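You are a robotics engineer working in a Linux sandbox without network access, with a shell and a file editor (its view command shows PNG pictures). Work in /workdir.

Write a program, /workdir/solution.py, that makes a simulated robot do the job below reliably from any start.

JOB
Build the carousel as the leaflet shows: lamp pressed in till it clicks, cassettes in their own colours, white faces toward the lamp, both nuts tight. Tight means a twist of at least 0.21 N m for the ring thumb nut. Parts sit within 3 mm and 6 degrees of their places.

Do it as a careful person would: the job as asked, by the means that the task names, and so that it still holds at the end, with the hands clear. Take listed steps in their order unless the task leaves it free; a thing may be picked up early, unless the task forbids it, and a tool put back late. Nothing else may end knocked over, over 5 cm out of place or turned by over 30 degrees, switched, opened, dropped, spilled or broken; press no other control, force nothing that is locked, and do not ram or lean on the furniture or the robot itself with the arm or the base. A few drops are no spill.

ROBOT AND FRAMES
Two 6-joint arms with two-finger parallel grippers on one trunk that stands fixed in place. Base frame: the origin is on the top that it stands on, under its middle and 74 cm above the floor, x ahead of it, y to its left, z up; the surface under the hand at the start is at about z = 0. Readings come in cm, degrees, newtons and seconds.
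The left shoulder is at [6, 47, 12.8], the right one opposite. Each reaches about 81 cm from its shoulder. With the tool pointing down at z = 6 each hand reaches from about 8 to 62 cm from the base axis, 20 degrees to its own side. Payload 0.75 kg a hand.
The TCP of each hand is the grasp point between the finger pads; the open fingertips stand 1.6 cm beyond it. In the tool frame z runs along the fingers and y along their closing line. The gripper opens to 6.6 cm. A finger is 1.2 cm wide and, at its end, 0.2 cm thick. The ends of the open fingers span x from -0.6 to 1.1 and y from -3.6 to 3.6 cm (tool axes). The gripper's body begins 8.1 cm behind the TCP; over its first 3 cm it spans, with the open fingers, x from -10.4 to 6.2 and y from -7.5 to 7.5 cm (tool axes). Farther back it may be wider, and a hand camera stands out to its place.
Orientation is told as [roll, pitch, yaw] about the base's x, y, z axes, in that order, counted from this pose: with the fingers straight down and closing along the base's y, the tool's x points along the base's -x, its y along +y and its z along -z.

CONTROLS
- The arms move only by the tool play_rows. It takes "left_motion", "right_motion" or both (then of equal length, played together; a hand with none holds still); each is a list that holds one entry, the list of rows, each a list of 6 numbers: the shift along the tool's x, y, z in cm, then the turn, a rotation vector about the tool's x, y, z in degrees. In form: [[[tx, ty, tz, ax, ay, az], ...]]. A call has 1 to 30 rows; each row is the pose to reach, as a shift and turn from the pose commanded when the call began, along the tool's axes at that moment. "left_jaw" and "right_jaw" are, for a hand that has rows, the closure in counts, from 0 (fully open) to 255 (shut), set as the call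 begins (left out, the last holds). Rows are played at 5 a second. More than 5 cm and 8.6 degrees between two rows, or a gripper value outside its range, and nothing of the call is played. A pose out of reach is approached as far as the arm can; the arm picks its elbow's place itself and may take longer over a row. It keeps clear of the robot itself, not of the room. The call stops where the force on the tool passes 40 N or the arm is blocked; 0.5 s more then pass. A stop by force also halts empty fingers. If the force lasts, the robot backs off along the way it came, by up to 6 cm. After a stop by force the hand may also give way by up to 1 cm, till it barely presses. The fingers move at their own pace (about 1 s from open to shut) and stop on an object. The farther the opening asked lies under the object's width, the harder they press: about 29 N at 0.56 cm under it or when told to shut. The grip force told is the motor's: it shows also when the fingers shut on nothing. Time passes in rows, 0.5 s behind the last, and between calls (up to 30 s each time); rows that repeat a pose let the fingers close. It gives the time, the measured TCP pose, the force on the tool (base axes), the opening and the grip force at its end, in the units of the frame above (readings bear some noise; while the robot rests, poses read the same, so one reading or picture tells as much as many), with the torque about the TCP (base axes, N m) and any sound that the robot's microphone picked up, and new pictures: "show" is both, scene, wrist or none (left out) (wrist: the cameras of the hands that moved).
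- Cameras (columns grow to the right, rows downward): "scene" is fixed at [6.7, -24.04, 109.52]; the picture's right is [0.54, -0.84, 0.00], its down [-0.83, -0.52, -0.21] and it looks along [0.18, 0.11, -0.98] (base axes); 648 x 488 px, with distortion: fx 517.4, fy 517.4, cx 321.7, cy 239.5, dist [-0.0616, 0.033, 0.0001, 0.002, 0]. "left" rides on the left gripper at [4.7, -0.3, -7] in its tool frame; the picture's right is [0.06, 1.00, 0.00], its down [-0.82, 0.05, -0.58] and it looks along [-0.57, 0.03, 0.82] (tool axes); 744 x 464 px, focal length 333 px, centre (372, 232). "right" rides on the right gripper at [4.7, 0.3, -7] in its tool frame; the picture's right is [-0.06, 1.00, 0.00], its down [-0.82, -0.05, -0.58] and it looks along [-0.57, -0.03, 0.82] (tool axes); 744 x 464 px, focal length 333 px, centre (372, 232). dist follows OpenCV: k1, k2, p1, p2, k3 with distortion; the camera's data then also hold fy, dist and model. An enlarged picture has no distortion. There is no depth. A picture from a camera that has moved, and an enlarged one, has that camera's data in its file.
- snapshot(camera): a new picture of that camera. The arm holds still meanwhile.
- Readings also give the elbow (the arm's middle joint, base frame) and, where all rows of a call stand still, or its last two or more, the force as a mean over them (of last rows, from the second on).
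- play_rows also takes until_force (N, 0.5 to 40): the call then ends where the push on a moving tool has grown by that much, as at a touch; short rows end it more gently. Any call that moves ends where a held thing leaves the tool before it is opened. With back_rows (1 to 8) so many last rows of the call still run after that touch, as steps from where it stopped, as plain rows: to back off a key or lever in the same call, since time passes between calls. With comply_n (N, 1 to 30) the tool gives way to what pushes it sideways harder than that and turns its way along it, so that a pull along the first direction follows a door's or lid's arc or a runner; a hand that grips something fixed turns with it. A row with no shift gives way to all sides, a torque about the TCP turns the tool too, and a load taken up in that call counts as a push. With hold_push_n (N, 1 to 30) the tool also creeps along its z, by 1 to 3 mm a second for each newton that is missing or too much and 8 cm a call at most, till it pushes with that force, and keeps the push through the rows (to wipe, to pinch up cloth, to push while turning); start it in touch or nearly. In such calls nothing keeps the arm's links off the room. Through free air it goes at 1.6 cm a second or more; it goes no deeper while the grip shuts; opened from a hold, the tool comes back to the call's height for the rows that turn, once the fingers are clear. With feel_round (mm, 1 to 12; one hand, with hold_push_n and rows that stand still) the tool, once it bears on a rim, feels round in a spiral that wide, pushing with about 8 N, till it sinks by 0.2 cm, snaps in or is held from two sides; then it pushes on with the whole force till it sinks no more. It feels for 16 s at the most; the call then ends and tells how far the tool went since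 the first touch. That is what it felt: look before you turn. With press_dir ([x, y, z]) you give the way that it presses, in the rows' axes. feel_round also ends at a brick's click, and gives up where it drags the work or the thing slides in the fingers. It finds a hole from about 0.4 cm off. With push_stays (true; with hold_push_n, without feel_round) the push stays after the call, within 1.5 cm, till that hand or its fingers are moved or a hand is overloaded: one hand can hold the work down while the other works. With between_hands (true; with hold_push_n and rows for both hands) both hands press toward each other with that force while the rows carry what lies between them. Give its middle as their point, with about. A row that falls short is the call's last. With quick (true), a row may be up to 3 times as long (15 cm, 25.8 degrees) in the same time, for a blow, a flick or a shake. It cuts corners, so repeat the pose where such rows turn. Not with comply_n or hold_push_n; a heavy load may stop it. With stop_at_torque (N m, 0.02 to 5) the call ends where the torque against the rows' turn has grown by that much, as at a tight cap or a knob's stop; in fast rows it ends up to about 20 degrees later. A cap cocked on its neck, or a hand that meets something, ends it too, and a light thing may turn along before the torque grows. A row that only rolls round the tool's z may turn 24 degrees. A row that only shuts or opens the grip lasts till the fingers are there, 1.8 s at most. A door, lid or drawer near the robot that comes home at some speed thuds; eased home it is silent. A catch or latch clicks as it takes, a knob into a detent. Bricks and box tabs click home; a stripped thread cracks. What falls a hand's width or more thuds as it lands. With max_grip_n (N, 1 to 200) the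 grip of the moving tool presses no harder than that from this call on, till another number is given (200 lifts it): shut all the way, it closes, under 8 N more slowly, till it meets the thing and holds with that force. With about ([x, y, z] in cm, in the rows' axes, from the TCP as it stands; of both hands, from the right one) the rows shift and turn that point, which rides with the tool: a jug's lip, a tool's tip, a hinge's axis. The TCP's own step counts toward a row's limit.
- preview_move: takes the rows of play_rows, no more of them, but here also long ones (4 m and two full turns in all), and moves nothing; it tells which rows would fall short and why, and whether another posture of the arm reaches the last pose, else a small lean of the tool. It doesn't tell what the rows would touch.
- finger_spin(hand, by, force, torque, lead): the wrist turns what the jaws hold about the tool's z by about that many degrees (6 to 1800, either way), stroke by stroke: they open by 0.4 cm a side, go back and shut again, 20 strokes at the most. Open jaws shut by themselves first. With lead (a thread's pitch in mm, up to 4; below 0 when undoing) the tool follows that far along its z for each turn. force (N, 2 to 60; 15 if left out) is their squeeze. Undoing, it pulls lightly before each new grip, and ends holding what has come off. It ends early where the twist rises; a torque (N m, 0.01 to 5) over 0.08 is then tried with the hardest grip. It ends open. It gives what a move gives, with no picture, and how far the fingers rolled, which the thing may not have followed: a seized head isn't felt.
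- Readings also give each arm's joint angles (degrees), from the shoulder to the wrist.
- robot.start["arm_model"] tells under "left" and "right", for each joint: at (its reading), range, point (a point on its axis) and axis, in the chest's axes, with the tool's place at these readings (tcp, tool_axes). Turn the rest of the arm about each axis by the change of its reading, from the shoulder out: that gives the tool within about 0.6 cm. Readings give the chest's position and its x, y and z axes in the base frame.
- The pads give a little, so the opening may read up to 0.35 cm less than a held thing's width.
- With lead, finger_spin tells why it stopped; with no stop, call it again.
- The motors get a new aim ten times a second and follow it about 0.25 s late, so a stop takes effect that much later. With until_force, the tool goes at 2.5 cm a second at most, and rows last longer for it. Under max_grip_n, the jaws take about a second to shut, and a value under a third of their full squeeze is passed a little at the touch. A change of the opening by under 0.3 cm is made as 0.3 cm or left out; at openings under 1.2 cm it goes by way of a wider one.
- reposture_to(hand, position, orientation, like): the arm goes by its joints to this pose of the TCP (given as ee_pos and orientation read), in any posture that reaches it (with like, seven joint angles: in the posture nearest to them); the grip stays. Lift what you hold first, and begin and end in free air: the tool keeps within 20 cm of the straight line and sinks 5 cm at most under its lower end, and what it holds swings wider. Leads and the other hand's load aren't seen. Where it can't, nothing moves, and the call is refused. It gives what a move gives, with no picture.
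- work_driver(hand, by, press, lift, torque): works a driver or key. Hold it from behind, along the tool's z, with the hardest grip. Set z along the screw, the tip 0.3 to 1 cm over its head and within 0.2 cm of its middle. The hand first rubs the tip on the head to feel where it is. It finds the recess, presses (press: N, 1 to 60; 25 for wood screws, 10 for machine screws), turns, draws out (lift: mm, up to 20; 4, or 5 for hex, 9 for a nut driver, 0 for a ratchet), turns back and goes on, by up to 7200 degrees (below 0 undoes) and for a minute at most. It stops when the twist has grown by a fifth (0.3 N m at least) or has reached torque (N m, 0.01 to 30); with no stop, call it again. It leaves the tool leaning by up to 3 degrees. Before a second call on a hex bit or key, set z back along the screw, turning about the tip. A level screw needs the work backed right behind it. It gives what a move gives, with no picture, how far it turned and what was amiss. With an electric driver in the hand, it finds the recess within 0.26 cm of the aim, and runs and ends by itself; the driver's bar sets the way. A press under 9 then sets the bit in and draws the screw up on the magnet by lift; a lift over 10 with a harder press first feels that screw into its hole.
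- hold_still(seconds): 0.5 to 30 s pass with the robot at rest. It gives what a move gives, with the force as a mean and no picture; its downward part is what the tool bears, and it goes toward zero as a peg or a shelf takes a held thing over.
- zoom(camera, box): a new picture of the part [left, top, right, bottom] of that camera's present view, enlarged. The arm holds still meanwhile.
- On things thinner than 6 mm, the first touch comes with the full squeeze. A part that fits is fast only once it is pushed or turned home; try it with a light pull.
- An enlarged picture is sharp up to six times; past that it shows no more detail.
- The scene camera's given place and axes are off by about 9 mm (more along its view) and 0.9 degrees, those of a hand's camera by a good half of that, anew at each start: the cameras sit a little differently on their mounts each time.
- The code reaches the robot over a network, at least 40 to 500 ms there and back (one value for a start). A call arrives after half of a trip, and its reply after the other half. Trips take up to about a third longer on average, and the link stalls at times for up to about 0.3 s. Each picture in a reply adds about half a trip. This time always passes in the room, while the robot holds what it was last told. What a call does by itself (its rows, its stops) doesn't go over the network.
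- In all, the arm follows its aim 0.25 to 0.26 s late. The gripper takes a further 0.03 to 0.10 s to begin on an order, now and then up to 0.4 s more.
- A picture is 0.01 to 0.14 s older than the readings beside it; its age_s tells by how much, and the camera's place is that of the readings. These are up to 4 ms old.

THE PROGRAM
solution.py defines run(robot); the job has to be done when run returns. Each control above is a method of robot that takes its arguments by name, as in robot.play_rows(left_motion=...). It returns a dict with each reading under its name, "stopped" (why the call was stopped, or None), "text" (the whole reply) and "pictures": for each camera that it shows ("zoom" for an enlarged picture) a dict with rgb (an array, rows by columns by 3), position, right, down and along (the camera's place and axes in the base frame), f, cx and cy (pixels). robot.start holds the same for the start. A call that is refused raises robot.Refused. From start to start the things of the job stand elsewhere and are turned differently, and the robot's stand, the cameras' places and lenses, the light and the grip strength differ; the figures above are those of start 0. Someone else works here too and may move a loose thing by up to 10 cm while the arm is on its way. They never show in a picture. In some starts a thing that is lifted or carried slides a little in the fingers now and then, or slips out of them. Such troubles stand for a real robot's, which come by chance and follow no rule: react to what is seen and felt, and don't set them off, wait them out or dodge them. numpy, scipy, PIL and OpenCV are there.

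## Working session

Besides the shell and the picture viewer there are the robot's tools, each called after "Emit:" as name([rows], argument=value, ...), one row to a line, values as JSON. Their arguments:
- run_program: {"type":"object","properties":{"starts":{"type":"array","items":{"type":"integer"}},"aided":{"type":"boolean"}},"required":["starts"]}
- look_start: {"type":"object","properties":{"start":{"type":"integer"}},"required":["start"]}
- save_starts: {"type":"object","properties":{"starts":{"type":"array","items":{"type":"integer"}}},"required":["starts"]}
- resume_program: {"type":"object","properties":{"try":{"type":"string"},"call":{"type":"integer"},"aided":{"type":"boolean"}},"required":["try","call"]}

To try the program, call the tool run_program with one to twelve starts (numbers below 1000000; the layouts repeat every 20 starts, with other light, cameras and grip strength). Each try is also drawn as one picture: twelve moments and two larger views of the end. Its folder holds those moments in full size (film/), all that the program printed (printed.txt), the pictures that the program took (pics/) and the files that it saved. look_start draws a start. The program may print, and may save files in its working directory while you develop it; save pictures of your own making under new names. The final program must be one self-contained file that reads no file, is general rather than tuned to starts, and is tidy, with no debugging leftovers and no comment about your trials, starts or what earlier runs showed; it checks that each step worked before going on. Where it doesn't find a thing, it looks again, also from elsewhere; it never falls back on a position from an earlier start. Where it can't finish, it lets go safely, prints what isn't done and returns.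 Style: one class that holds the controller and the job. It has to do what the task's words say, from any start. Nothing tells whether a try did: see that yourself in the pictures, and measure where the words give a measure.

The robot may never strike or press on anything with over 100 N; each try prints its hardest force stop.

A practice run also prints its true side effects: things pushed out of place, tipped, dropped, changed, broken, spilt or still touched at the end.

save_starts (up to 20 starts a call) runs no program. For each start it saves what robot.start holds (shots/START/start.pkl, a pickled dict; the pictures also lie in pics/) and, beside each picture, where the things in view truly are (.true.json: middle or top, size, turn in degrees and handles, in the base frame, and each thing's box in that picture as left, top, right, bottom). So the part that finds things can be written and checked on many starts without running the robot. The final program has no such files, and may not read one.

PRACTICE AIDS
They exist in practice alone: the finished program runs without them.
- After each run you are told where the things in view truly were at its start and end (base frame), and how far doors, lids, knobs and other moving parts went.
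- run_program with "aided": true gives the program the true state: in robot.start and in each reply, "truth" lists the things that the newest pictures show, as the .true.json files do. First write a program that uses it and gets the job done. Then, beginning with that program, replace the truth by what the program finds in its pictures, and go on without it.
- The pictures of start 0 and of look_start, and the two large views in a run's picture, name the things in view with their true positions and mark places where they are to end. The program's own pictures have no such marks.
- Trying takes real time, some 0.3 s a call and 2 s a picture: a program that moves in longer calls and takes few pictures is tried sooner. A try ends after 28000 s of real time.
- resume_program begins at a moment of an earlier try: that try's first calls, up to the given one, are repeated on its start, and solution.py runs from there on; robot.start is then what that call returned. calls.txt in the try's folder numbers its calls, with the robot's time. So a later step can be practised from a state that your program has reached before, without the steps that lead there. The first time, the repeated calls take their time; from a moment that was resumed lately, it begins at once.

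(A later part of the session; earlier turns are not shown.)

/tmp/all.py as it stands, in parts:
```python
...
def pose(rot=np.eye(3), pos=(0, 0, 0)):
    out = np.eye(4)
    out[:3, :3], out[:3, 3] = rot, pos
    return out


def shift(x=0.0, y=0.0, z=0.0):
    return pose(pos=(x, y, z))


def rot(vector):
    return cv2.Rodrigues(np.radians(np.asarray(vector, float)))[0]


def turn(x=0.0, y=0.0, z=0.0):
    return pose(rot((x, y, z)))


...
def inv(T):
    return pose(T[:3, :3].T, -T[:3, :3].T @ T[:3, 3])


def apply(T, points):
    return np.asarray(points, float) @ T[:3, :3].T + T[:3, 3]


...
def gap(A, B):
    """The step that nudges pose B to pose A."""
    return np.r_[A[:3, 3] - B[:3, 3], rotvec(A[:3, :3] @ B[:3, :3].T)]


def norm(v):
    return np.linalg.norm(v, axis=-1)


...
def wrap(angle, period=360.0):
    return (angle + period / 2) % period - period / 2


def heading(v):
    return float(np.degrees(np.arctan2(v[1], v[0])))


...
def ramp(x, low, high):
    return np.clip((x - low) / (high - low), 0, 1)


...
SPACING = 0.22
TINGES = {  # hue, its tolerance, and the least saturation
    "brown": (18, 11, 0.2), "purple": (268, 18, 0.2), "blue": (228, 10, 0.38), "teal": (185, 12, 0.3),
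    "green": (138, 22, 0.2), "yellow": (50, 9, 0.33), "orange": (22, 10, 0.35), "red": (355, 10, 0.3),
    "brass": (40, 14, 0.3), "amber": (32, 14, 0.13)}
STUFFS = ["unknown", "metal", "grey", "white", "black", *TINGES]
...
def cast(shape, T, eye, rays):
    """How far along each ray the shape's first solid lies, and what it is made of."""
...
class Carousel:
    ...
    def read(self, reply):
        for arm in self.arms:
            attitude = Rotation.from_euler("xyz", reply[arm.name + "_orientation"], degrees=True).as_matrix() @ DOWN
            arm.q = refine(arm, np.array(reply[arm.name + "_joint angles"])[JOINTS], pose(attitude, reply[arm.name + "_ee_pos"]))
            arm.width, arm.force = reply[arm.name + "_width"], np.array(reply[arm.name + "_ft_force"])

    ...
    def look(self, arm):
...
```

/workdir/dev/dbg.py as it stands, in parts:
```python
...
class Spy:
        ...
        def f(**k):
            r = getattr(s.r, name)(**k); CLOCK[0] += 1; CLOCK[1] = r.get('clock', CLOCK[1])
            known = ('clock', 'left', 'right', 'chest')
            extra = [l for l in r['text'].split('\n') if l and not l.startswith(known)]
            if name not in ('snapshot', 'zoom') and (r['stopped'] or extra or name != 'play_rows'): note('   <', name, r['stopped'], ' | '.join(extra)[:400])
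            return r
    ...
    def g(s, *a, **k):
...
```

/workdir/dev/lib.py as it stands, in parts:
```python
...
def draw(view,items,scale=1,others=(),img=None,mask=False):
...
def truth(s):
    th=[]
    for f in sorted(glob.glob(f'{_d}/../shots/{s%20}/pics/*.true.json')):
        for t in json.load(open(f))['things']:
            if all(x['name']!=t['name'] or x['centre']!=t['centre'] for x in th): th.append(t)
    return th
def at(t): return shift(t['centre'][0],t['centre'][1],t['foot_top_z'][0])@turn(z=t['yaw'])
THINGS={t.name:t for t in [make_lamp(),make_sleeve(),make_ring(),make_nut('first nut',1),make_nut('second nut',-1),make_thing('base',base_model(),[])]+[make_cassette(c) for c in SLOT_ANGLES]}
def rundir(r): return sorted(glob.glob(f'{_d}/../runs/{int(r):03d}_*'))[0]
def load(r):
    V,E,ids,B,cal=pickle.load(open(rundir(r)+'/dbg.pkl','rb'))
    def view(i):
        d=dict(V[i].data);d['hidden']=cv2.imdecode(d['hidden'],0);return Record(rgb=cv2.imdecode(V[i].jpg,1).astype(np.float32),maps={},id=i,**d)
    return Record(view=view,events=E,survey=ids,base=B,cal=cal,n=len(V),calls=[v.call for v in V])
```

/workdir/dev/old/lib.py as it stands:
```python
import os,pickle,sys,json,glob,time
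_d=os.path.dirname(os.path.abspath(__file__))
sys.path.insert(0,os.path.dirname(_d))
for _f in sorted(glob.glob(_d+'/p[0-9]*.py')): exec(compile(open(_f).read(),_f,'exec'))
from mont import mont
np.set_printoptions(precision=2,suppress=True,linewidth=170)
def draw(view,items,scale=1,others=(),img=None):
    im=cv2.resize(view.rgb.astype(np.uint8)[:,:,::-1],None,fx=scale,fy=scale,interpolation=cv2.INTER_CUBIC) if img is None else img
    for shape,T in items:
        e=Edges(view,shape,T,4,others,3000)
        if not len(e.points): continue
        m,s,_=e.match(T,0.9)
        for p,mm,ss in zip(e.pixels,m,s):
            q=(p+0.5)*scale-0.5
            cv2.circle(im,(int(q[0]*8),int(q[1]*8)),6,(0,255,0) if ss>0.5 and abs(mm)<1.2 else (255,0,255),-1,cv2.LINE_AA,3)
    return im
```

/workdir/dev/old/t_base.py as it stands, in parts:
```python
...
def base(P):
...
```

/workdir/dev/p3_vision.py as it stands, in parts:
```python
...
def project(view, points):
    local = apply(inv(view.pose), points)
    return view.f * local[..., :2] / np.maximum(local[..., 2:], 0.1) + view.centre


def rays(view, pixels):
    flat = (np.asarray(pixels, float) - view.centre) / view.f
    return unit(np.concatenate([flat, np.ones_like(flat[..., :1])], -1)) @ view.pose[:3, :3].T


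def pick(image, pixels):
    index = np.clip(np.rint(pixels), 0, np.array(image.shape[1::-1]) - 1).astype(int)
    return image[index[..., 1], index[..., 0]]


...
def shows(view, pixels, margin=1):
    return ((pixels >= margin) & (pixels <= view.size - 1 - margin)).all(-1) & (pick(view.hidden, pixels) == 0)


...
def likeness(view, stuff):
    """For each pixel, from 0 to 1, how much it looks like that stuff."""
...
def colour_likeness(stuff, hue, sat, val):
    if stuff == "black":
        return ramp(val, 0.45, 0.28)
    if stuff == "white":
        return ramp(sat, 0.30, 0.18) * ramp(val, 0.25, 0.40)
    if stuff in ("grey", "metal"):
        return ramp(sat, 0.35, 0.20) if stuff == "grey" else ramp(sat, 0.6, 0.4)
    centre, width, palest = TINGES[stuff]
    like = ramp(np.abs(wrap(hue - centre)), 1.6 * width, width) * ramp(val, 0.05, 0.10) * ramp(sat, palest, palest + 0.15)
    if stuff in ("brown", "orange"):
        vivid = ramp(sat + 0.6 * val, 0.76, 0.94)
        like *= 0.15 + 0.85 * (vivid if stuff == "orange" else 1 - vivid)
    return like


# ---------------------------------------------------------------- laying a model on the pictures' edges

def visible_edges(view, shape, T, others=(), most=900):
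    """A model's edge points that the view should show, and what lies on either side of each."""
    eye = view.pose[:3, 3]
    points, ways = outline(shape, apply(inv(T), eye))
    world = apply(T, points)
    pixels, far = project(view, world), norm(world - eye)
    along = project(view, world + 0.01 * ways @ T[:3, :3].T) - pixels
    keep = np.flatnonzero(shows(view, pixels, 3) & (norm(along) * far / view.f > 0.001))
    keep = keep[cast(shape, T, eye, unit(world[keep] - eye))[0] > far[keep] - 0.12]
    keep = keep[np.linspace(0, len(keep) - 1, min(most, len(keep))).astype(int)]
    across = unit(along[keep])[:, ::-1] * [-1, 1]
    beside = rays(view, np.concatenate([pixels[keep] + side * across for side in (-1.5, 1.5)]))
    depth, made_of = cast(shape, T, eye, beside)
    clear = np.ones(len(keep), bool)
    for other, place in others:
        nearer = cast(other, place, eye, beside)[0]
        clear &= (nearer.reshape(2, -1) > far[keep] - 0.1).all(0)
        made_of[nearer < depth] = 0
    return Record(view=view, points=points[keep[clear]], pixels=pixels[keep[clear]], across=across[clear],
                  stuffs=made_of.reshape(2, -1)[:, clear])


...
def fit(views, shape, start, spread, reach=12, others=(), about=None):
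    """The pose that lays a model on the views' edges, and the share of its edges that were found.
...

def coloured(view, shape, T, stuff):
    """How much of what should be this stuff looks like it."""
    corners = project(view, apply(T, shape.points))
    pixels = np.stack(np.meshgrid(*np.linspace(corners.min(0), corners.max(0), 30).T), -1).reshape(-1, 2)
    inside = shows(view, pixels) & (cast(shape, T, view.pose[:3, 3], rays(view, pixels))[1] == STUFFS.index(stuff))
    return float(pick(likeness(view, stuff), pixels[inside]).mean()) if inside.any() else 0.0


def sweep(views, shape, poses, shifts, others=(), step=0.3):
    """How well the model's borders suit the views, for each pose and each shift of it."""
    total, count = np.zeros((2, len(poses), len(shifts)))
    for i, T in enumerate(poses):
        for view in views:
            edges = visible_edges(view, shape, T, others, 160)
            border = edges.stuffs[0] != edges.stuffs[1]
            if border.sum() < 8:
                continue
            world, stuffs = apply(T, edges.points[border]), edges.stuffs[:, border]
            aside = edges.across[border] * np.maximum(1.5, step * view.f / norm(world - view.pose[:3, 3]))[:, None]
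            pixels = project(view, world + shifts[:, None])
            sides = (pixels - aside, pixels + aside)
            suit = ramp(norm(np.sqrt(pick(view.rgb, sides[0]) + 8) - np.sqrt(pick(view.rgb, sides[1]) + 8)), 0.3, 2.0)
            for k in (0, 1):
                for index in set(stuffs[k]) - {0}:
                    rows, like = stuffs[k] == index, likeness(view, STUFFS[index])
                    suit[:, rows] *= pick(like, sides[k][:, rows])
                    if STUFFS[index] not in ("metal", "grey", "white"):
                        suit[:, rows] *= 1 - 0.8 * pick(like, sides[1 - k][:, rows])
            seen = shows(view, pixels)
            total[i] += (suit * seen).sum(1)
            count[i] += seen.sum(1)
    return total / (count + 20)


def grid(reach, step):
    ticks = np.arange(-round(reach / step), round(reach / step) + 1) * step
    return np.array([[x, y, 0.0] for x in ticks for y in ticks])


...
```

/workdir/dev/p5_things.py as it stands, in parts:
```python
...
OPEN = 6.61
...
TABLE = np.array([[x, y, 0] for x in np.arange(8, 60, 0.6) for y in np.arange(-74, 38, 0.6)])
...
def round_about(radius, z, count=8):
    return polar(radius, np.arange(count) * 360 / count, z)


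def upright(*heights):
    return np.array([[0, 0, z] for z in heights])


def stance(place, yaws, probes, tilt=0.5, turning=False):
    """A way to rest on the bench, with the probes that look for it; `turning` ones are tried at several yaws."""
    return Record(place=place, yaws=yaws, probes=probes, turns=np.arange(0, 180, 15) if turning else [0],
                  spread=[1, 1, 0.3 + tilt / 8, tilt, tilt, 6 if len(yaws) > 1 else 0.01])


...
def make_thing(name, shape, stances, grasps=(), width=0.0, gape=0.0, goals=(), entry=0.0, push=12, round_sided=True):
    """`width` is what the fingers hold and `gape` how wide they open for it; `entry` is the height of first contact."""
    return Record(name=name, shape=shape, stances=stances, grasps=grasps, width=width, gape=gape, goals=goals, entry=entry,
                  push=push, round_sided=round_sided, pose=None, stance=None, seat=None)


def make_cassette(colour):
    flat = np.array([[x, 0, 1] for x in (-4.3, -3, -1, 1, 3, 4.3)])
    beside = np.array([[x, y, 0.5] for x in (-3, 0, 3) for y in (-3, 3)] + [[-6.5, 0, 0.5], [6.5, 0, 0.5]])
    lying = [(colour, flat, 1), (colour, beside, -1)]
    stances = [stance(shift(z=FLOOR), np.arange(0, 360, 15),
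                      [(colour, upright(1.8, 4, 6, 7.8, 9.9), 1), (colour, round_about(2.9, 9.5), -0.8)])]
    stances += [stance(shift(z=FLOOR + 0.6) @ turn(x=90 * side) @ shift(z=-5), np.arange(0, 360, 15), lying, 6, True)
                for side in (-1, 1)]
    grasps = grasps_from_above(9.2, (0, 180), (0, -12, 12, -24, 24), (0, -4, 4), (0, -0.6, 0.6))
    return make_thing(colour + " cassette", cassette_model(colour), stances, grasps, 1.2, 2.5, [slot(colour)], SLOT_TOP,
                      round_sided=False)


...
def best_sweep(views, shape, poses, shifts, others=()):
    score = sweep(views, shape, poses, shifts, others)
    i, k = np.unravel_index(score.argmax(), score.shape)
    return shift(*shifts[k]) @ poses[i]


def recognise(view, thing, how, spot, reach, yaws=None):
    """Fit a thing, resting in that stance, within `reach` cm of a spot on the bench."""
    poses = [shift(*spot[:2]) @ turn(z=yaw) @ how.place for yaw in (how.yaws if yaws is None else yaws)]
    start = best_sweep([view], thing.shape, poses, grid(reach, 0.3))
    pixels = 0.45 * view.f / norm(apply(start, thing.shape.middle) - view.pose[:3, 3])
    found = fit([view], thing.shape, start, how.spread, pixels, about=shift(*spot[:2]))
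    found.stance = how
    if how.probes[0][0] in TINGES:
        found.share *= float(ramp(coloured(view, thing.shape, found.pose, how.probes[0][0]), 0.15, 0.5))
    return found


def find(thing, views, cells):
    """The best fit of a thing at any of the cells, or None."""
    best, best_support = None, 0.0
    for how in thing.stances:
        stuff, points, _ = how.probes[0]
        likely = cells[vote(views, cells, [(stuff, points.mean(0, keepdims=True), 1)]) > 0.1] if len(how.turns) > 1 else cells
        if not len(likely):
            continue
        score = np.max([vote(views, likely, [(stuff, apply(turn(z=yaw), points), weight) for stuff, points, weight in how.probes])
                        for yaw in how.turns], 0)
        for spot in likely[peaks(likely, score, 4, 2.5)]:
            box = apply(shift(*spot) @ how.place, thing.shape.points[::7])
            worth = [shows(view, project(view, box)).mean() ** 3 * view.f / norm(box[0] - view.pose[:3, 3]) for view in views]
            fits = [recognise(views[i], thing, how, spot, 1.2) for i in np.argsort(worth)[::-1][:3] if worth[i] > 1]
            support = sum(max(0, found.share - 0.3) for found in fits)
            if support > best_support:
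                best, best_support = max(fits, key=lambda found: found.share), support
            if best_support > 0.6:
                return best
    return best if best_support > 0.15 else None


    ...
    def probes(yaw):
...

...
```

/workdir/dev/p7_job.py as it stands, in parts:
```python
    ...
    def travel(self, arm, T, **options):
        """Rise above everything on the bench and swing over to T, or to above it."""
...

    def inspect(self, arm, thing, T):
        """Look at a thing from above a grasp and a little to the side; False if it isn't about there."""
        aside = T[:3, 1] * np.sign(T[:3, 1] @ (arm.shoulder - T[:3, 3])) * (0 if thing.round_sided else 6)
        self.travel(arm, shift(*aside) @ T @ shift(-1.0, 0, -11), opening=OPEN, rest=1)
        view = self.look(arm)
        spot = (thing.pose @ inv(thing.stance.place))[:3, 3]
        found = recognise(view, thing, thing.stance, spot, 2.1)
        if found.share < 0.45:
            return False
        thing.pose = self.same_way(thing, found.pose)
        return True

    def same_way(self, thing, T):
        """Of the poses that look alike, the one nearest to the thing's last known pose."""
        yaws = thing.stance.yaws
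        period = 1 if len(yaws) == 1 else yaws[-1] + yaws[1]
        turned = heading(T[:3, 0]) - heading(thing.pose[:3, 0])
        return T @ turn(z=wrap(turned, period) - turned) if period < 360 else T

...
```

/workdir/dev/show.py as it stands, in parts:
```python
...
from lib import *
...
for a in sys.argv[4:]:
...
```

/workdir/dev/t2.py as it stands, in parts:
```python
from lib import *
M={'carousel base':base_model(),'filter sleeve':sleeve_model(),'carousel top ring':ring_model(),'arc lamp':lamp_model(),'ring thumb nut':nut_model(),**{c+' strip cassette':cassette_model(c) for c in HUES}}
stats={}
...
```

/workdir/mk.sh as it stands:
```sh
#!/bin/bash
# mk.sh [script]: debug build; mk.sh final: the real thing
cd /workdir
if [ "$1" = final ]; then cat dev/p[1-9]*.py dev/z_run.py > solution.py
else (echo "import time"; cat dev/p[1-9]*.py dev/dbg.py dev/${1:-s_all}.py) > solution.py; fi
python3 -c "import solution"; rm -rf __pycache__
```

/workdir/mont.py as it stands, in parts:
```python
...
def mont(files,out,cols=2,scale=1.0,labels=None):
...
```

```bash
cd /workdir && cut -c1-230 runs/011_start0/log.txt | head -90
```

```text
   3    4.7    grip 3.00 -> 3.00
   5    6.2    grip 6.61 -> 6.61
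   9   11.0    grip 3.00 -> 3.00
  11   12.5    grip 6.61 -> 6.61
  15   16.6 calibrate 0.86 [0. 0. 0. 0. 0. 0.] [-0.   -0.04 -0.05  2.    2.13 -0.02]
  17   20.6 calibrate 1.09 [0. 0. 0. 0. 0. 0.] [ 0.    0.38 -0.46  1.82  1.57  0.19]
  19   23.5 calibrate 1.08 [0. 0. 0. 0. 0. 0.] [-0.    0.17 -0.2   1.86  1.51 -0.26]
  22   29.7 calibrate 1.16 [0. 0. 0. 0. 0. 0.] [-0.    0.1  -0.14  1.9   1.42 -0.55]
  24   33.0 calibrate 1.36 [0. 0. 0. 0. 0. 0.] [ 0.   -0.   -0.07  1.89  1.39 -0.53]
  35   56.3 calibrate 1.41 [ 2.53  1.02 -1.14 -5.59  0.92  0.66] [-0.75  0.03 -0.1   1.89  1.39 -0.44]
  37   59.6 calibrate 1.44 [ 2.04  1.04 -1.12 -5.12  0.43 -0.26] [-1.06  0.05 -0.12  1.89  1.39 -0.36]
  39   64.5 calibrate 1.49 [ 1.89  1.26 -1.42 -5.    0.57 -0.68] [-1.16  0.1  -0.17  1.89  1.39 -0.2 ]
  46   77.1 locate lamp [43.09 -0.83  0.99] -0.00 0.62
  46   77.1 locate brown cassette [ 44.34 -51.33   0.48] -89.89 0.27
  46   77.1 locate purple cassette [ 44.53 -45.32   0.24] -90.68 0.40
  46   77.1 locate blue cassette [24.74 16.44  0.18] 2.73 0.88
  46   77.1 locate teal cassette [ 48.41 -42.18  -0.13] 92.07 0.24
  46   77.1 locate green cassette [ 44.47 -39.29   0.4 ] -89.33 0.22
  46   77.1 locate yellow cassette [37.15  9.89  0.51] -54.52 0.14
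  46   77.1 locate orange cassette [ 44.28 -51.36   0.55] -90.83 0.25
  46   77.1 locate red cassette [30.14 11.04  0.45] 63.88 0.16
  46   77.1 locate filter sleeve [37.86  0.66  0.27] -0.00 0.40
  46   77.1 locate top ring [ 29.87 -54.66   1.22] 142.21 4.37
  46   77.1 locate first nut [22.23  9.34  0.99] 13.77 0.21
  46   77.1 locate second nut [45.3  13.72  0.93] 63.29 0.23
  46   77.1 plan purple cassette right True 0.51 grasp [0.  0.  9.2] tilt 0.00
  49   89.8    fit recognise v19 purple cassette 0.43 [  0.42   0.07   0.15   0.23   0.24 -14.34]
  49   89.8 inspect right purple cassette False F [-7.  -0.5 -2.1]
  66  117.0 locate purple cassette [ 44.56 -45.27   0.18] -89.34 0.44
  66  117.0 search purple cassette None F [ 5.9 -0.4  4.7]
  66  117.0 plan purple cassette right True 0.50 grasp [0.  0.  9.2] tilt 0.00
  69  123.0    fit recognise v27 purple cassette 0.43 [  0.12   0.27   0.14   0.02   0.24 -15.19]
  69  123.0 inspect right purple cassette False F [-7.4 -0.8 -4. ]
  86  150.3 locate purple cassette [ 44.59 -45.28   0.15] -89.54 0.41
  86  150.3 search purple cassette None F [6.1 0.3 4.9]
  86  150.3 plan purple cassette right True 0.50 grasp [0.  0.  9.2] tilt 0.00
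  89  156.3    fit recognise v35 purple cassette 0.40 [  0.08   0.34   0.19   0.05   0.26 -15.07]
  89  156.3 inspect right purple cassette False F [-7.6  0.8 -2.8]
 106  183.5 locate purple cassette [ 44.54 -45.27   0.23] -89.65 0.39
 106  183.5 search purple cassette None F [5.7 0.6 4.9]
 106  183.5 plan purple cassette right True 0.50 grasp [0.  0.  9.2] tilt 0.00
 109  189.6    fit recognise v43 purple cassette 0.42 [  0.46   0.01   0.15   0.09   0.22 -14.96]
 109  189.6 inspect right purple cassette False F [-7.1  0.1 -2.7]
 126  216.9 locate purple cassette [ 44.52 -45.29   0.26] -90.05 0.34
 126  216.9 search purple cassette None F [6.3 0.6 5.1]
 126  216.9 plan purple cassette right True 0.50 grasp [0.  0.  9.2] tilt 0.00
 129  222.9    fit recognise v51 purple cassette 0.42 [  0.42   0.     0.16   0.01   0.25 -15.29]
 129  222.9 inspect right purple cassette False F [-7.2 -0.2 -2.8]
 146  250.3 locate purple cassette [ 44.51 -45.28   0.23] -89.92 0.42
 146  250.3 search purple cassette None F [ 7.  -0.4  5.1]
 146  250.3 plan purple cassette right True 0.50 grasp [0.  0.  9.2] tilt 0.00
 149  256.2    fit recognise v59 purple cassette 0.43 [  0.47   0.02   0.15   0.09   0.25 -14.9 ]
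 149  256.2 inspect right purple cassette False F [-7.5 -0.1 -2.3]
 166  283.4 locate purple cassette [ 44.55 -45.27   0.18] -89.46 0.38
 166  283.4 search purple cassette None F [5.  0.4 4.7]
 166  283.4 plan purple cassette right True 0.50 grasp [0.  0.  9.2] tilt 0.00
 169  289.5    fit recognise v67 purple cassette 0.40 [  0.42   0.01   0.16   0.02   0.29 -15.07]
 169  289.5 inspect right purple cassette False F [-7.9 -0.1 -2.9]
 186  316.7 locate purple cassette [ 44.51 -45.3    0.26] -89.97 0.35
 186  316.7 search purple cassette None F [6.2 0.8 4.8]
 186  316.7 plan purple cassette right True 0.50 grasp [0.  0.  9.2] tilt 0.00
 189  322.8    fit recognise v75 purple cassette 0.32 [ 0.64 -0.22 -0.4   0.15  0.34 -9.3 ]
 189  322.8 inspect right purple cassette False F [-8.   0.5 -3.6]
 189  322.8 Traceback (most recent call last):
  File "solution.py", line 1287, in run
    try: script(job)
         ~~~~~~^^^^^
  File "solution.py", line 1296, in script
    for c in (job.cassettes[1], job.cassettes[0]): job.insert(c)
                                                   ~~~~~~~~~~^^^
  File "solution.py", line 1271, in g
    r = f(s, *a, **k)
  File "solution.py", line 1233, in insert
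    self.fetch(thing)
    ~~~~~~~~~~^^^^^^^
  File "solution.py", line 1189, in fetch
    raise Trouble(f"the {thing.name} could not be picked up")
RuntimeError: the purple cassette could not be picked up

 189  322.8 real 193.79
```

```bash
cd /workdir && rm -f v/a.jpg && python3 dev/show.py 11 2 1 19 19r
```

```text
(no output)
```

View /workdir/v/a.jpg

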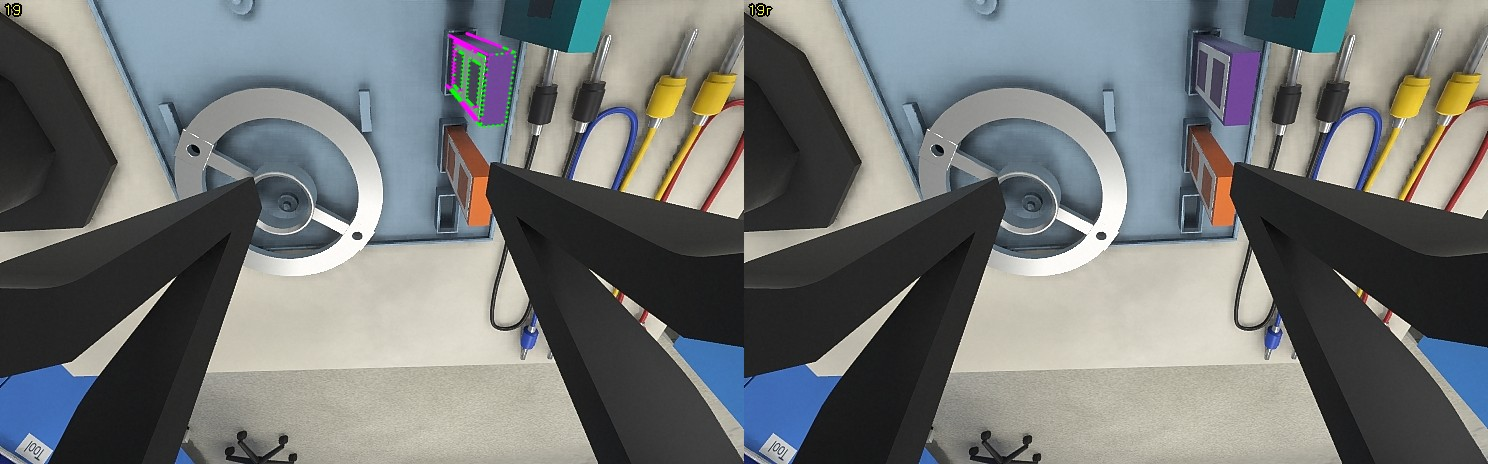

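```bash
cd /workdir && rm -f v/a.jpg && CROP=420,10,540,140 python3 dev/show.py 11 2 5 19 19r; cd dev; python3 -c "
from lib import *
R=load(11);v=R.view(19)
for e in R.events:
    if e[0]==19: print(e[1],e[3][:3,3],heading(e[3][:3,0]),e[4][:3,3],heading(e[4][:3,0]),e[5])
print(v.tint, v.rgb[75,468],v.rgb[90,484],v.rgb[80,500],v.rgb[60,490], likeness(v,'white')[90,484],[m[90,484] for m in v.maps['hsv']])
"
```

```text
purple cassette [ 43.93 -45.32   0.3 ] -75.00000000000003 [ 44.36 -45.25   0.45] -89.340754000619 0.42781788513575625
[1. 1. 1.] [57. 54. 72.] [ 78.  58. 113.] [115.  72. 152.] [114.  71. 152.] 0.0 [np.float32(263.54092), np.float32(0.45960745), np.float32(0.4591768)]
```

View /workdir/v/a.jpg

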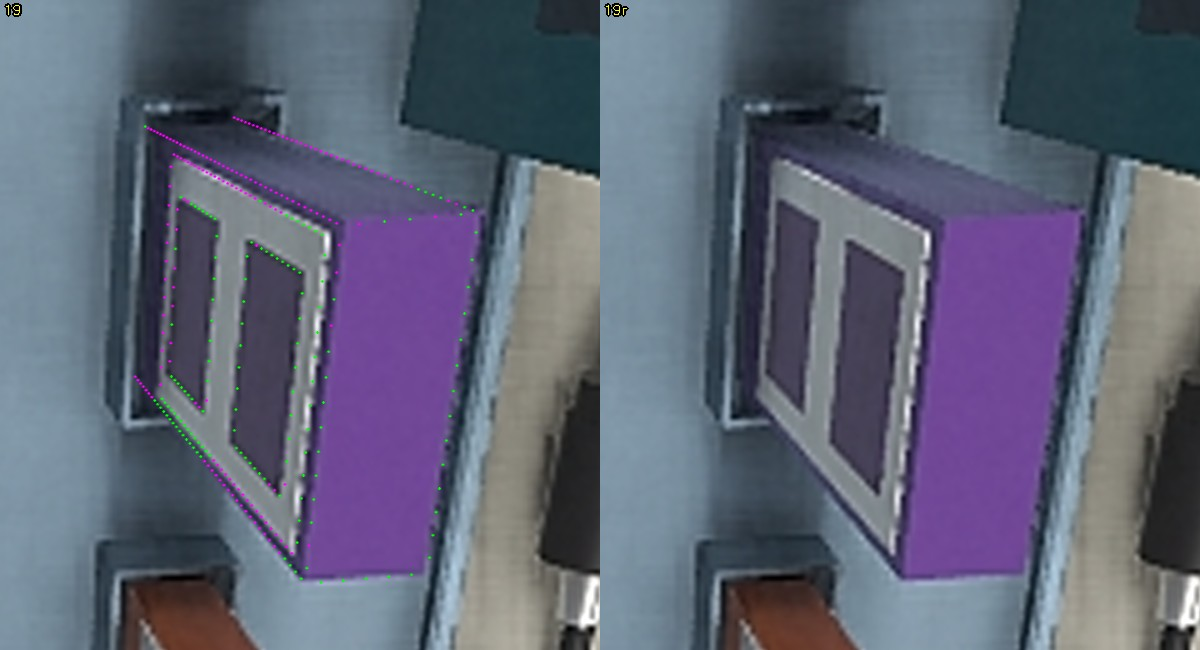

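```bash
cd /workdir/dev && python3 - <<'E'
import re
def sub(f,a,b,n=1):
    s=open(f).read(); assert s.count(a)>=1,(f,a); open(f,'w').write(s.replace(a,b) if n==0 else s.replace(a,b,n))
sub('p3_vision.py','''    keep = np.flatnonzero(shows(view, pixels, 3) & (norm(along) * far / view.f > 0.001))
''','''    covered = np.cumsum(np.minimum(norm(along) * SPACING / 0.01, 2)) // 2
    keep = np.flatnonzero(shows(view, pixels, 3) & (np.diff(covered, prepend=0) > 0))
''')
s=open('p3_vision.py').read()
a=s.index('def coloured');b=s.index('def sweep')
s=s[:a]+'''def surface(view, shape, T):
    """Pixels all over a model, with what it is made of there and how high that lies."""
    corners, eye = project(view, apply(T, shape.points)), view.pose[:3, 3]
    pixels = np.stack(np.meshgrid(*np.linspace(corners.min(0), corners.max(0), 40).T), -1).reshape(-1, 2)
    depth, made_of = cast(shape, T, eye, rays(view, pixels))
    hit = shows(view, pixels) & (made_of > 0)
    return pixels[hit], made_of[hit], eye[2] + depth[hit] * rays(view, pixels[hit])[:, 2]


def coloured(view, shape, T, stuff):
    """How much of what should be this stuff looks like it, judged on the well lit top where that shows."""
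    pixels, made_of, heights = surface(view, shape, T)
    own = made_of == STUFFS.index(stuff)
    top = own & (heights > apply(T, shape.points)[:, 2].max() - 0.1)
    return float(pick(likeness(view, stuff), pixels[top if top.sum() > 12 else own]).mean()) if own.any() else 0.0


def resemblance(view, shape, T):
    """How much of a model's surface has the colour that it should have."""
    pixels, made_of, _ = surface(view, shape, T)
    return sum(pick(likeness(view, STUFFS[k]), pixels[made_of == k]).sum() for k in set(made_of)) / (len(pixels) + 1)


'''+s[b:]
open('p3_vision.py','w').write(s)
E
cat > ed.py <<'E'
def sub(f,a,b,n=1):
    s=open(f).read(); assert s.count(a)>=1,(f,a); open(f,'w').write(s.replace(a,b) if n==0 else s.replace(a,b,n))
def between(f,a,b,new):
    s=open(f).read(); i=s.index(a); j=s.index(b,i) if b else len(s); open(f,'w').write(s[:i]+new+s[j:])
E
cat > t4.py <<'E'
# offline survey check: t4.py run
from lib import *
import re
R=load(sys.argv[1]);st=int(rundir(sys.argv[1]).split('start')[1]);T=truth(st)
views=[R.view(i) for i in R.survey]
free=norm(TABLE-R.base[:3,3])>10.5
for n,t in THINGS.items():
    if n in('base','second nut'): continue
    t0=time.time();f=find(t,views,TABLE[free])
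    key={'lamp':'arc lamp','first nut':'nut'}.get(n,n.replace(' cassette',' strip'))
    c=[x for x in T if key in x['name']]
    if f is None: print(n,None);continue
    p=apply(f.pose,t.shape.middle);x=min(c,key=lambda x:norm(np.array(x['centre'])-p))
    print('%-16s'%n,'%.2f'%f.share,p-x['centre'],'%.0f'%wrap(heading(f.pose[:3,0])-x['yaw']),'%.1fs'%(time.time()-t0))
E
python3 t4.py 11; python3 -c "
from lib import *
R=load(11)
for i in (19,27,75):
  v=R.view(i);t=THINGS['purple cassette'];f=recognise(v,t,t.stances[0],np.array([44.5,-45.3,0]),2.1);print(f.share,f.pose[:3,3],heading(f.pose[:3,0]),resemblance(v,t.shape,f.pose),resemblance(v,t.shape,f.pose@turn(z=180)))
"
```

```text
lamp             0.70 [-0.37 -0.78  1.  ] 90 0.6s
filter sleeve    0.73 [ 0.22  0.11 -0.22] -157 0.4s
top ring         0.80 [-0.56 -0.21  0.01] -1 1.0s
first nut        0.51 [0.13 0.16 0.44] -2 0.5s
brown cassette None
purple cassette  0.81 [-0.26 -0.29 -0.22] 0 0.5s
blue cassette    0.85 [ 0.02  0.2  -0.27] -4 0.5s
teal cassette    0.59 [ 0.03 -0.22 -0.49] 3 0.5s
green cassette   0.80 [-0.33 -0.29 -0.07] 1 0.5s
yellow cassette  0.83 [ 0.14 -0.07 -0.01] -0 0.5s
orange cassette  0.72 [-0.5  -0.32 -0.01] -1 0.5s
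red cassette     0.83 [-0.41  0.52 -0.34] -157 0.5s
0.4703783211782642 [ 44.34 -45.26   0.49] -90.11460017641951 0.6539872 0.4635798
0.32179831579863527 [ 44.47 -45.33   0.34] 89.4420097830473 0.47720477 0.658411
0.33016385745059545 [ 44.5  -45.3    0.35] 89.61041329387731 0.48040295 0.6720349
```

```bash
cd /workdir/dev && rm -f ../v/a.jpg && python3 -c "
from lib import *
R=load(11);T=truth(0);ims=[];lab=[]
for n in ('brown','red'):
  x=[x for x in T if n+' strip' in x['name']][0];P=at(x);t=THINGS[n+' cassette']
  for i in R.survey:
    v=R.view(i);px=project(v,apply(P,t.shape.points))
    if shows(v,px).mean()>0.5:
      f=recognise(v,t,t.stances[0],P[:3,3],1.2);g=fit([v],t.shape,P,t.stances[0].spread,12)
      print(n,i,'%.2f'%f.share,gap(f.pose,P),'from truth %.2f'%g.share,'col %.2f res %.2f'%(coloured(v,t.shape,g.pose,n),resemblance(v,t.shape,g.pose)))
      c=px.mean(0).astype(int);im=draw(v,[(t.shape,g.pose)],2);im=cv2.copyMakeBorder(im,200,200,200,200,0)[2*c[1]+80:2*c[1]+320,2*c[0]+80:2*c[0]+320];ims.append(im);lab.append(i)
mont(ims,'../v/a.jpg',6,1,lab)
"
```

```text
brown 8 0.22 [ -0.16   0.37  -0.25   0.64   0.03 167.72] from truth 0.25 col 0.76 res 0.13
brown 17 0.82 [  0.24   0.06  -0.09  -0.34  -0.06 178.35] from truth 0.79 col 0.91 res 0.89
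brown 18 0.52 [ 0.44  0.15 -0.38  0.22 -0.02 -0.06] from truth 0.51 col 0.89 res 0.44
brown 4 0.02 [  -0.21    0.98   -0.23   -0.01    0.01 -128.02] from truth 0.29 col 0.39 res 0.14
red 7 0.87 [ 0.39  0.06 -0.14  0.06  0.1  -5.6 ] from truth 0.77 col 0.91 res 0.90
red 8 0.79 [  -0.46   -0.03   -0.11   -0.15   -0.02 -155.89] from truth 0.57 col 0.77 res 0.76
red 17 0.46 [  0.15   0.07  -0.14   0.33  -0.03 179.27] from truth 0.47 col 0.99 res 0.63
red 18 0.80 [ 0.2   0.04 -0.11  0.03  0.08 -0.5 ] from truth 0.79 col 0.94 res 0.93
red 4 0.72 [  -0.56    0.31   -0.14    0.79   -0.43 -179.36] from truth 0.68 col 0.92 res 0.80
```

View /workdir/v/a.jpg

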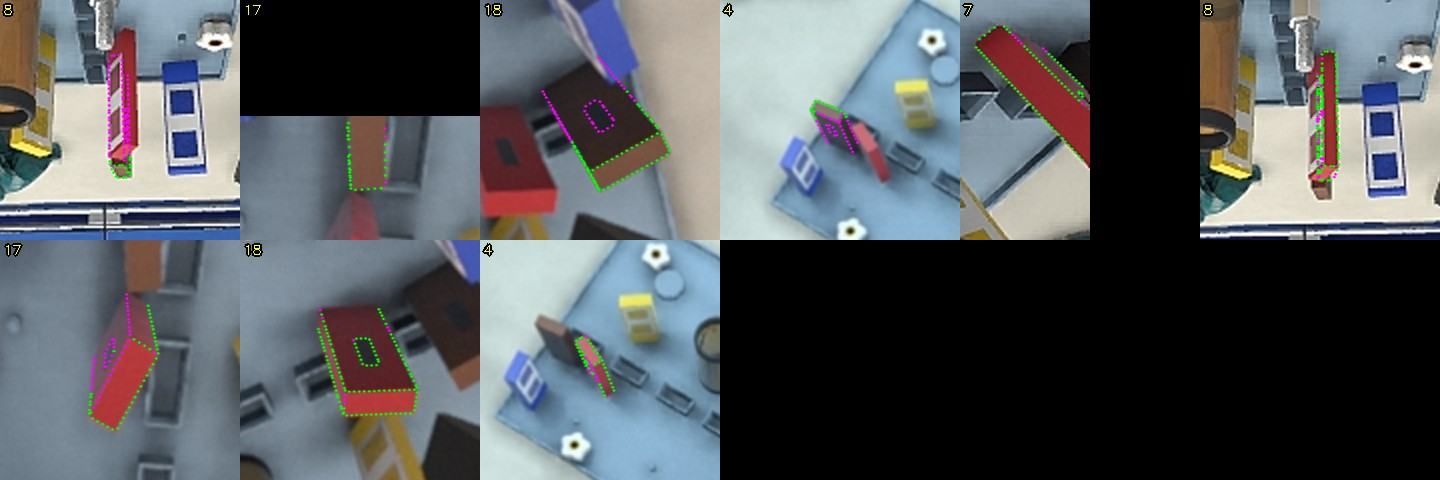

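```bash
cd /workdir/dev && python3 - <<'E'
from ed import *
sub('p3_vision.py','''    return like


# ----''','''    return np.maximum(like, 0.4 * ramp(val, 0.30, 0.20)) if stuff == "brown" else like


# ----''')
sub('p5_things.py','''[(colour, upright(1.8, 4, 6, 7.8, 9.9), 1), (colour, round_about(2.9, 9.5), -0.8)])]''',
'''[(colour, upright(10), 1), (colour, upright(1.8, 4, 6, 7.8), 0.8), (colour, round_about(2.9, 10), -1)])]''')
between('p5_things.py','def recognise','def find(','''def recognise(view, thing, how, spot, reach):
    """Fit a thing, resting in that stance, within `reach` cm of a spot on the bench."""
    poses = [shift(*spot[:2]) @ turn(z=yaw) @ how.place for yaw in how.yaws]
    start = best_sweep([view], thing.shape, poses, grid(reach, 0.3))
    pixels = 0.45 * view.f / norm(apply(start, thing.shape.middle) - view.pose[:3, 3])
    found = fit([view], thing.shape, start, how.spread, pixels, about=shift(*spot[:2]))
    if not thing.round_sided and facing_margin(view, thing, found.pose) < 0:
        found = fit([view], thing.shape, found.pose @ turn(z=180), how.spread, 3, about=shift(*spot[:2]))
    found.stance = how
    if how.probes[0][0] in TINGES:
        found.share *= float(ramp(coloured(view, thing.shape, found.pose, how.probes[0][0]), *thing.vividness))
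    return found


def facing_margin(view, thing, T):
    """By how much the view favours a cassette's white face being where T has it, not on the other side."""
    pixels, made_of, _ = surface(view, thing.shape, T)
    flipped, made_of_flipped, _ = surface(view, thing.shape, T @ turn(z=180))
    white = likeness(view, "white") * (1 - likeness(view, thing.stances[0].probes[0][0]))
    front, back = (pick(white, at[stuffs == STUFFS.index("white")]) - 0.5 for at, stuffs in ((pixels, made_of), (flipped, made_of_flipped)))
    return float((front.sum() - back.sum()) / (len(front) + len(back) + 15) * 2)


''')
between('p3_vision.py','def resemblance','def sweep','')
sub('p5_things.py','push=push, round_sided=round_sided,','push=push, round_sided=round_sided, vividness=(0.15, 0.5) if round_sided else (0.45, 0.75),')
between('p7_job.py','    def inspect','    def same_way','''    def inspect(self, arm, thing, T):
        """Look at a thing from above a grasp, a cassette also from the side; False if it isn't about there."""
        toward = np.sign(T[:3, 1] @ (arm.shoulder - T[:3, 3]))
        for aside in (0,) if thing.round_sided else (7, -7, 10):
            self.travel(arm, T @ shift(0.5, aside * toward, -12), opening=OPEN, rest=1)
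            view = self.look(arm)
            found = recognise(view, thing, thing.stance, (thing.pose @ inv(thing.stance.place))[:3, 3], 2.1)
            if found.share < 0.3:
                return False
            turned = wrap(heading(found.pose[:3, 0]) - heading(thing.pose[:3, 0]), 180)
            thing.pose = self.same_way(thing, found.pose)
            if thing.round_sided or facing_margin(view, thing, thing.pose) > 0.3:
                return True
            T = pose(rot((0, 0, turned)) @ T[:3, :3], T[:3, 3])
        return False

''')
E
python3 t4.py 11; python3 -c "
from lib import *
R=load(11)
for i in (19,27,75):
  v=R.view(i);t=THINGS['purple cassette'];f=recognise(v,t,t.stances[0],np.array([44.5,-45.3,0]),2.1);print(f.share,f.pose[:3,3],heading(f.pose[:3,0]),facing_margin(v,t,f.pose))
"; cd ..; ./mk.sh s_test
```

```text
lamp             0.70 [-0.37 -0.78  1.  ] 90 0.7s
filter sleeve    0.73 [ 0.22  0.11 -0.22] -157 0.4s
top ring         0.80 [-0.56 -0.21  0.01] -1 1.0s
first nut        0.51 [0.13 0.16 0.44] -2 0.5s
brown cassette   0.82 [ 0.22  0.06 -0.09] 178 0.9s
purple cassette  0.81 [-0.26 -0.29 -0.22] 0 0.5s
blue cassette    0.85 [ 0.02  0.2  -0.27] -4 0.5s
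teal cassette    0.59 [ 0.03 -0.22 -0.49] 3 0.5s
green cassette   0.80 [-0.33 -0.29 -0.07] 1 0.5s
yellow cassette  0.82 [ 0.14 -0.08 -0.  ] -0 0.5s
orange cassette  0.65 [-0.49 -0.34  0.01] -1 0.6s
red cassette     0.80 [ 0.21  0.03 -0.11] -1 0.5s
0.4703783211782642 [ 44.34 -45.26   0.49] -90.11460017641951 0.9053423404693604
0.47443063694639237 [ 44.37 -45.31   0.45] -90.42439177578005 0.8861192464828491
0.47774721860032654 [ 44.38 -45.28   0.46] -90.37233164139678 0.9136353135108948
```

Emit:
run_program(starts=[0])

```text
start 0: the program ran to its end; ended at 166 s after 111 calls; force stops 0; side effects: lf purple is still touched; picture: runs/012_start0/film.png
truly, at the start (base frame, cm): carousel base middle [28.3, -21.0, 7.2], turned 76.0 degrees; red strip cassette middle [30.0, 11.0, 5.5], turned 65.0 degrees; orange strip cassette middle [44.8, -51.0, 5.5], turned -90.0 degrees; yellow strip cassette middle [37.0, 10.0, 5.5], turned -54.0 degrees; green strip cassette middle [44.8, -39.0, 5.5], turned -90.0 degrees; teal strip cassette middle [48.3, -42.0, 5.5], turned 88.0 degrees; blue strip cassette middle [24.8, 16.3, 5.5], turned 7.0 degrees; purple strip cassette middle [44.8, -45.0, 5.5], turned -90.0 degrees; brown strip cassette middle [30.3, 15.8, 5.5], turned 98.0 degrees; filter sleeve middle [37.6, 0.5, 6.1], turned 157.0 degrees; carousel top ring middle [30.5, -54.4, 2.4], turned 143.0 degrees; arc lamp middle [43.5, 0.0, 5.7], turned -90.0 degrees; ring thumb nut middle [45.3, 13.8, 1.4], turned 65.0 degrees; ring thumb nut middle [22.2, 9.2, 1.4], turned 16.0 degrees; lamp tray middle [35.0, 6.0, 1.1], turned -90.0 degrees; teal test t-shirt middle [50.0, 35.6, 2.8], its own corners (two of the hem, then the upper outer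 ends) [[56.3, 33.8, 0.2], [53.4, 42.5, 0.2], [50.4, 45.2, 0.1], [54.4, 27.4, 0.1]], the middle of its top edge [40.0, 37.7, 0.2], 20% lying open
truly, at the end (base frame, cm): carousel base middle [28.3, -21.0, 7.2], turned 76.0 degrees; red strip cassette middle [30.0, 11.0, 5.5], turned 65.0 degrees; orange strip cassette middle [44.8, -51.0, 5.5], turned -90.0 degrees; yellow strip cassette middle [37.0, 10.0, 5.5], turned -54.0 degrees; green strip cassette middle [44.8, -39.0, 5.5], turned -90.0 degrees; teal strip cassette middle [48.3, -42.0, 5.5], turned 88.0 degrees; blue strip cassette middle [24.8, 16.3, 5.5], turned 7.0 degrees; purple strip cassette middle [21.0, -19.9, 9.0], turned 97.0 degrees; brown strip cassette middle [30.3, 15.8, 5.5], turned 98.0 degrees; filter sleeve middle [37.6, 0.5, 6.1], turned 157.0 degrees; carousel top ring middle [30.5, -54.4, 2.4], turned 143.0 degrees; arc lamp middle [43.5, 0.0, 5.7], turned -90.0 degrees; ring thumb nut middle [45.3, 13.8, 1.4], turned 65.0 degrees; ring thumb nut middle [22.2, 9.2, 1.4], turned 16.0 degrees; lamp tray middle [35.0, 6.0, 1.1], turned -90.0 degrees; ring tray middle [35.0, -48.0, 1.1], turned -90.0 degrees
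 111  165.7 Traceback (most recent call last):
  File "solution.py", line 1312, in run
    try: script(job)
         ~~~~~~^^^^^
  File "solution.py", line 1321, in script
    for c in (job.cassettes[1], job.cassettes[0]): job.insert(c)
                                                   ~~~~~~~~~~^^^
  File "solution.py", line 1296, in g
    r = f(s, *a, **k)
  File "solution.py", line 1264, in insert
    raise Trouble(f"the {thing.name} would not go in")
RuntimeError: the purple cassette would not go in
```

```bash
cd /workdir && grep -v -e calibrate -e locate runs/012_start0/log.txt | cut -c1-200 | head -90
```

```text
   3    4.7    grip 3.00 -> 3.00
   5    6.2    grip 6.61 -> 6.61
   9   11.0    grip 3.00 -> 3.00
  11   12.5    grip 6.61 -> 6.61
  46   78.0 plan purple cassette right True 0.87 grasp [0.  0.  9.2] tilt 0.00
  48   88.8    fit recognise v19 purple cassette 0.68 [-0.13 -0.25  0.17 -0.24  0.14 -0.93]
  48   88.8 inspect right purple cassette True F [-7.6 -0.1 -3.4]
  48   88.8 plan purple cassette right True 0.51 grasp [0.  0.  9.2] tilt 0.00
  52   96.5    fit take v20 purple cassette 0.74 [-0.05  0.04  0.11  0.03  0.11  0.15]
  53   97.7    settle True [ 0.03 -0.01 -0.01 -0.01  0.05  0.45]
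  56  101.6    settle True [ 0.05  0.06  0.05  0.25 -0.26  0.11]
  57  102.6    grip 0 -> 1.09
  58  104.1 take right purple cassette True F [-0.7  0.9 -6.2]
  62  113.7    fit see_load v21 purple cassette 0.88 [-0.11 -0.11 -0.02 -0.57  0.57  0.36]
  62  113.7    load True [0.08 0.15 9.21] [  -0.72 -179.41    1.33] 1.09
  62  113.7    fit see_base v21 base 0.77 [ 0.06  0.04 -0.01 -0.05 -0.18 -0.11]
  64  115.2    fit see_load v22 purple cassette 0.70 [-0.16 -0.36  0.08 -1.81  0.99  0.4 ]
  64  115.2    load True [0.43 0.33 9.12] [  -1.36 -177.64    3.02] 1.09
  64  115.2    fit see_base v22 base 0.79 [-0.03 -0.01  0.03  0.12  0.15  0.15]
  66  117.4    fit see_load v23 purple cassette 0.67 [-0.16 -1.22  0.31 -6.64  0.49 -1.89]
  66  117.4    load True [1.62 0.53 8.75] [   1.4  -170.99    4.14] 1.09
  66  117.4    fit see_base v23 base 0.80 [-0.05  0.03  0.04  0.08  0.26  0.03]
  67  118.8    settle True [-0.05  0.02 -0.06  0.17  0.27  0.27]
  67  118.8 bring_over purple cassette True F [3.6 7.9 2. ]
  68  120.2    < play_rows stopped in row 3 (right hand): the force on the tool changed by as much as was asked; the commanded pose now lies on the row's line, as far along as the tool got stopped in 
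  68  120.2 lower purple cassette 2.34 F [-2.5 -1.7 -0.4]
  71  122.8    fit see_load v24 purple cassette 0.85 [ 0.39  1.48 -0.23  7.32 -2.16  0.69]
  71  122.8    load True [0.23 0.06 9.22] [   0.28 -178.22    0.32] 1.09
  71  122.8    fit see_base v24 base 0.80 [ 0.04 -0.05 -0.05 -0.27 -0.13 -0.04]
  73  124.4    fit see_load v25 purple cassette 0.89 [-0.02  0.02 -0.    0.15  0.15  0.23]
  73  124.4    load True [0.21 0.08 9.22] [  -0.07 -178.38    0.55] 1.09
  73  124.4    fit see_base v25 base 0.78 [ 0.01  0.02 -0.01  0.13 -0.1  -0.01]
  75  126.6    fit see_load v26 purple cassette 0.77 [-0.19 -0.81  0.1  -5.28  1.14  0.4 ]
  75  126.6    load True [1.01 0.31 9.1 ] [  -0.63 -173.15    2.71] 1.09
  75  126.6    fit see_base v26 base 0.80 [-0.01  0.03  0.07  0.15  0.27  0.03]
  76  128.0    settle True [ 0.   -0.01 -0.1  -0.17  0.07 -0.05]
  76  128.0 bring_over purple cassette True F [3.5 8.6 1.2]
  77  129.7    < play_rows stopped in row 5 (right hand): the force on the tool changed by as much as was asked; the commanded pose now lies on the row's line, as far along as the tool got stopped in 
  77  129.7 lower purple cassette 1.83 F [-0.3  0.   0.6]
  80  132.6    fit see_load v27 purple cassette 0.81 [ 0.11  0.64 -0.02  4.16 -0.55 -0.46]
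  80  132.6    load True [0.39 0.17 9.2 ] [   0.03 -177.28    1.5 ] 1.09
  80  132.6    fit see_base v27 base 0.79 [ 0.03 -0.05 -0.06 -0.29 -0.22 -0.02]
  82  134.1    fit see_load v28 purple cassette 0.84 [ 0.    0.09 -0.01  0.52 -0.02  0.07]
  82  134.1    load True [0.29 0.16 9.21] [  -0.07 -177.8     1.43] 1.09
  82  134.1    fit see_base v28 base 0.79 [-0.03  0.04  0.01  0.22  0.01  0.07]
  84  136.3    fit see_load v29 purple cassette 0.70 [-0.18 -0.84  0.11 -5.28  1.1   0.1 ]
  84  136.3    load True [1.12 0.39 9.06] [  -0.23 -172.56    3.56] 1.09
  84  136.3    fit see_base v29 base 0.80 [-0.02  0.03  0.03  0.07  0.21  0.  ]
  86  138.7    settle True [ 0.05 -0.04  0.05 -0.11  0.09 -0.14]
  86  138.7 bring_over purple cassette True F [4.2 7.6 1.4]
  87  140.3    < play_rows stopped in row 4 (right hand): the force on the tool changed by as much as was asked; the commanded pose now lies on the row's line, as far along as the tool got stopped in 
  87  140.3 lower purple cassette 1.87 F [-0.6 -0.2  3.3]
  90  143.2    fit see_load v30 purple cassette 0.86 [ 0.23  0.75 -0.04  4.58 -1.35 -0.47]
  90  143.2    load True [0.39 0.13 9.21] [   0.39 -177.08    1.11] 1.09
  90  143.2    fit see_base v30 base 0.79 [ 0.03 -0.08 -0.03 -0.32 -0.17 -0.07]
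  92  144.8    fit see_load v31 purple cassette 0.83 [-0.03  0.03  0.    0.25  0.19  0.35]
  92  144.8    load True [0.36 0.16 9.21] [  -0.14 -177.35    1.39] 1.09
  92  144.8    fit see_base v31 base 0.78 [ 0.01  0.05 -0.04  0.27 -0.09  0.04]
  94  146.9    fit see_load v32 purple cassette 0.64 [-0.24 -1.44  0.33 -8.36  1.22 -0.66]
  94  146.9    load True [1.76 0.48 8.8 ] [   0.84 -169.04    3.9 ] 1.09
  94  146.9    fit see_base v32 base 0.80 [-0.04  0.05  0.06  0.02  0.25 -0.02]
  95  148.3    settle True [-0.03 -0.01 -0.04  0.17  0.24  0.04]
  95  148.3 bring_over purple cassette True F [3.5 6.9 1.3]
  96  149.8    < play_rows stopped in row 3 (right hand): the force on the tool changed by as much as was asked; the commanded pose now lies on the row's line, as far along as the tool got stopped in 
  96  149.8 lower purple cassette 2.24 F [-2.8 -2.7 -2.4]
  99  152.4    fit see_load v33 purple cassette 0.89 [ 0.27  1.44 -0.12  8.07 -1.51  0.3 ]
  99  152.4    load True [0.39 0.11 9.2 ] [   0.34 -177.04    0.9 ] 1.09
  99  152.4    fit see_base v33 base 0.78 [ 0.04 -0.08 -0.02 -0.25 -0.18 -0.01]
 101  154.0    fit see_load v34 purple cassette 0.68 [-0.17 -0.39  0.09 -1.85  1.14  1.01]
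 101  154.0    load True [0.76 0.3  9.09] [  -1.17 -175.23    2.84] 1.09
 101  154.0    fit see_base v34 base 0.79 [-0.02  0.03 -0.04  0.18 -0.08 -0.01]
 103  156.2    fit see_load v35 purple cassette 0.64 [-0.19 -1.23  0.52 -4.69  0.64 -3.59]
 103  156.2    load True [1.93 0.54 8.47] [   4.15 -170.46    3.92] 1.09
 103  156.2    fit see_base v35 base 0.81 [-0.01  0.    0.07  0.11  0.27  0.04]
 110  163.8    settle False [ 0.05 -0.14 -0.15 -0.44 -0.07  0.  ]
 110  163.8 bring_over purple cassette True F [-3.  -0.7 24.5]
 111  165.7    < play_rows stopped in row 7 (right hand): the force on the tool changed by as much as was asked; the commanded pose now lies on the row's line, as far along as the tool got stopped in 
 111  165.7 lower purple cassette 2.23 F [-2.1 -2.4 -2.4]
 111  165.7 Traceback (most recent call last):
  File "solution.py", line 1312, in run
    try: script(job)
         ~~~~~~^^^^^
  File "solution.py", line 1321, in script
    for c in (job.cassettes[1], job.cassettes[0]): job.insert(c)
                                                   ~~~~~~~~~~^^^
  File "solution.py", line 1296, in g
    r = f(s, *a, **k)
  File "solution.py", line 1264, in insert
    raise Trouble(f"the {thing.name} would not go in")
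RuntimeError: the purple cassette would not go in
```

```bash
cd /workdir && rm -f v/a.jpg && CROP=250,0,500,260 python3 dev/show.py 12 3 2 21 22 23 21r 22r 23r
```

```text
(no output)
```

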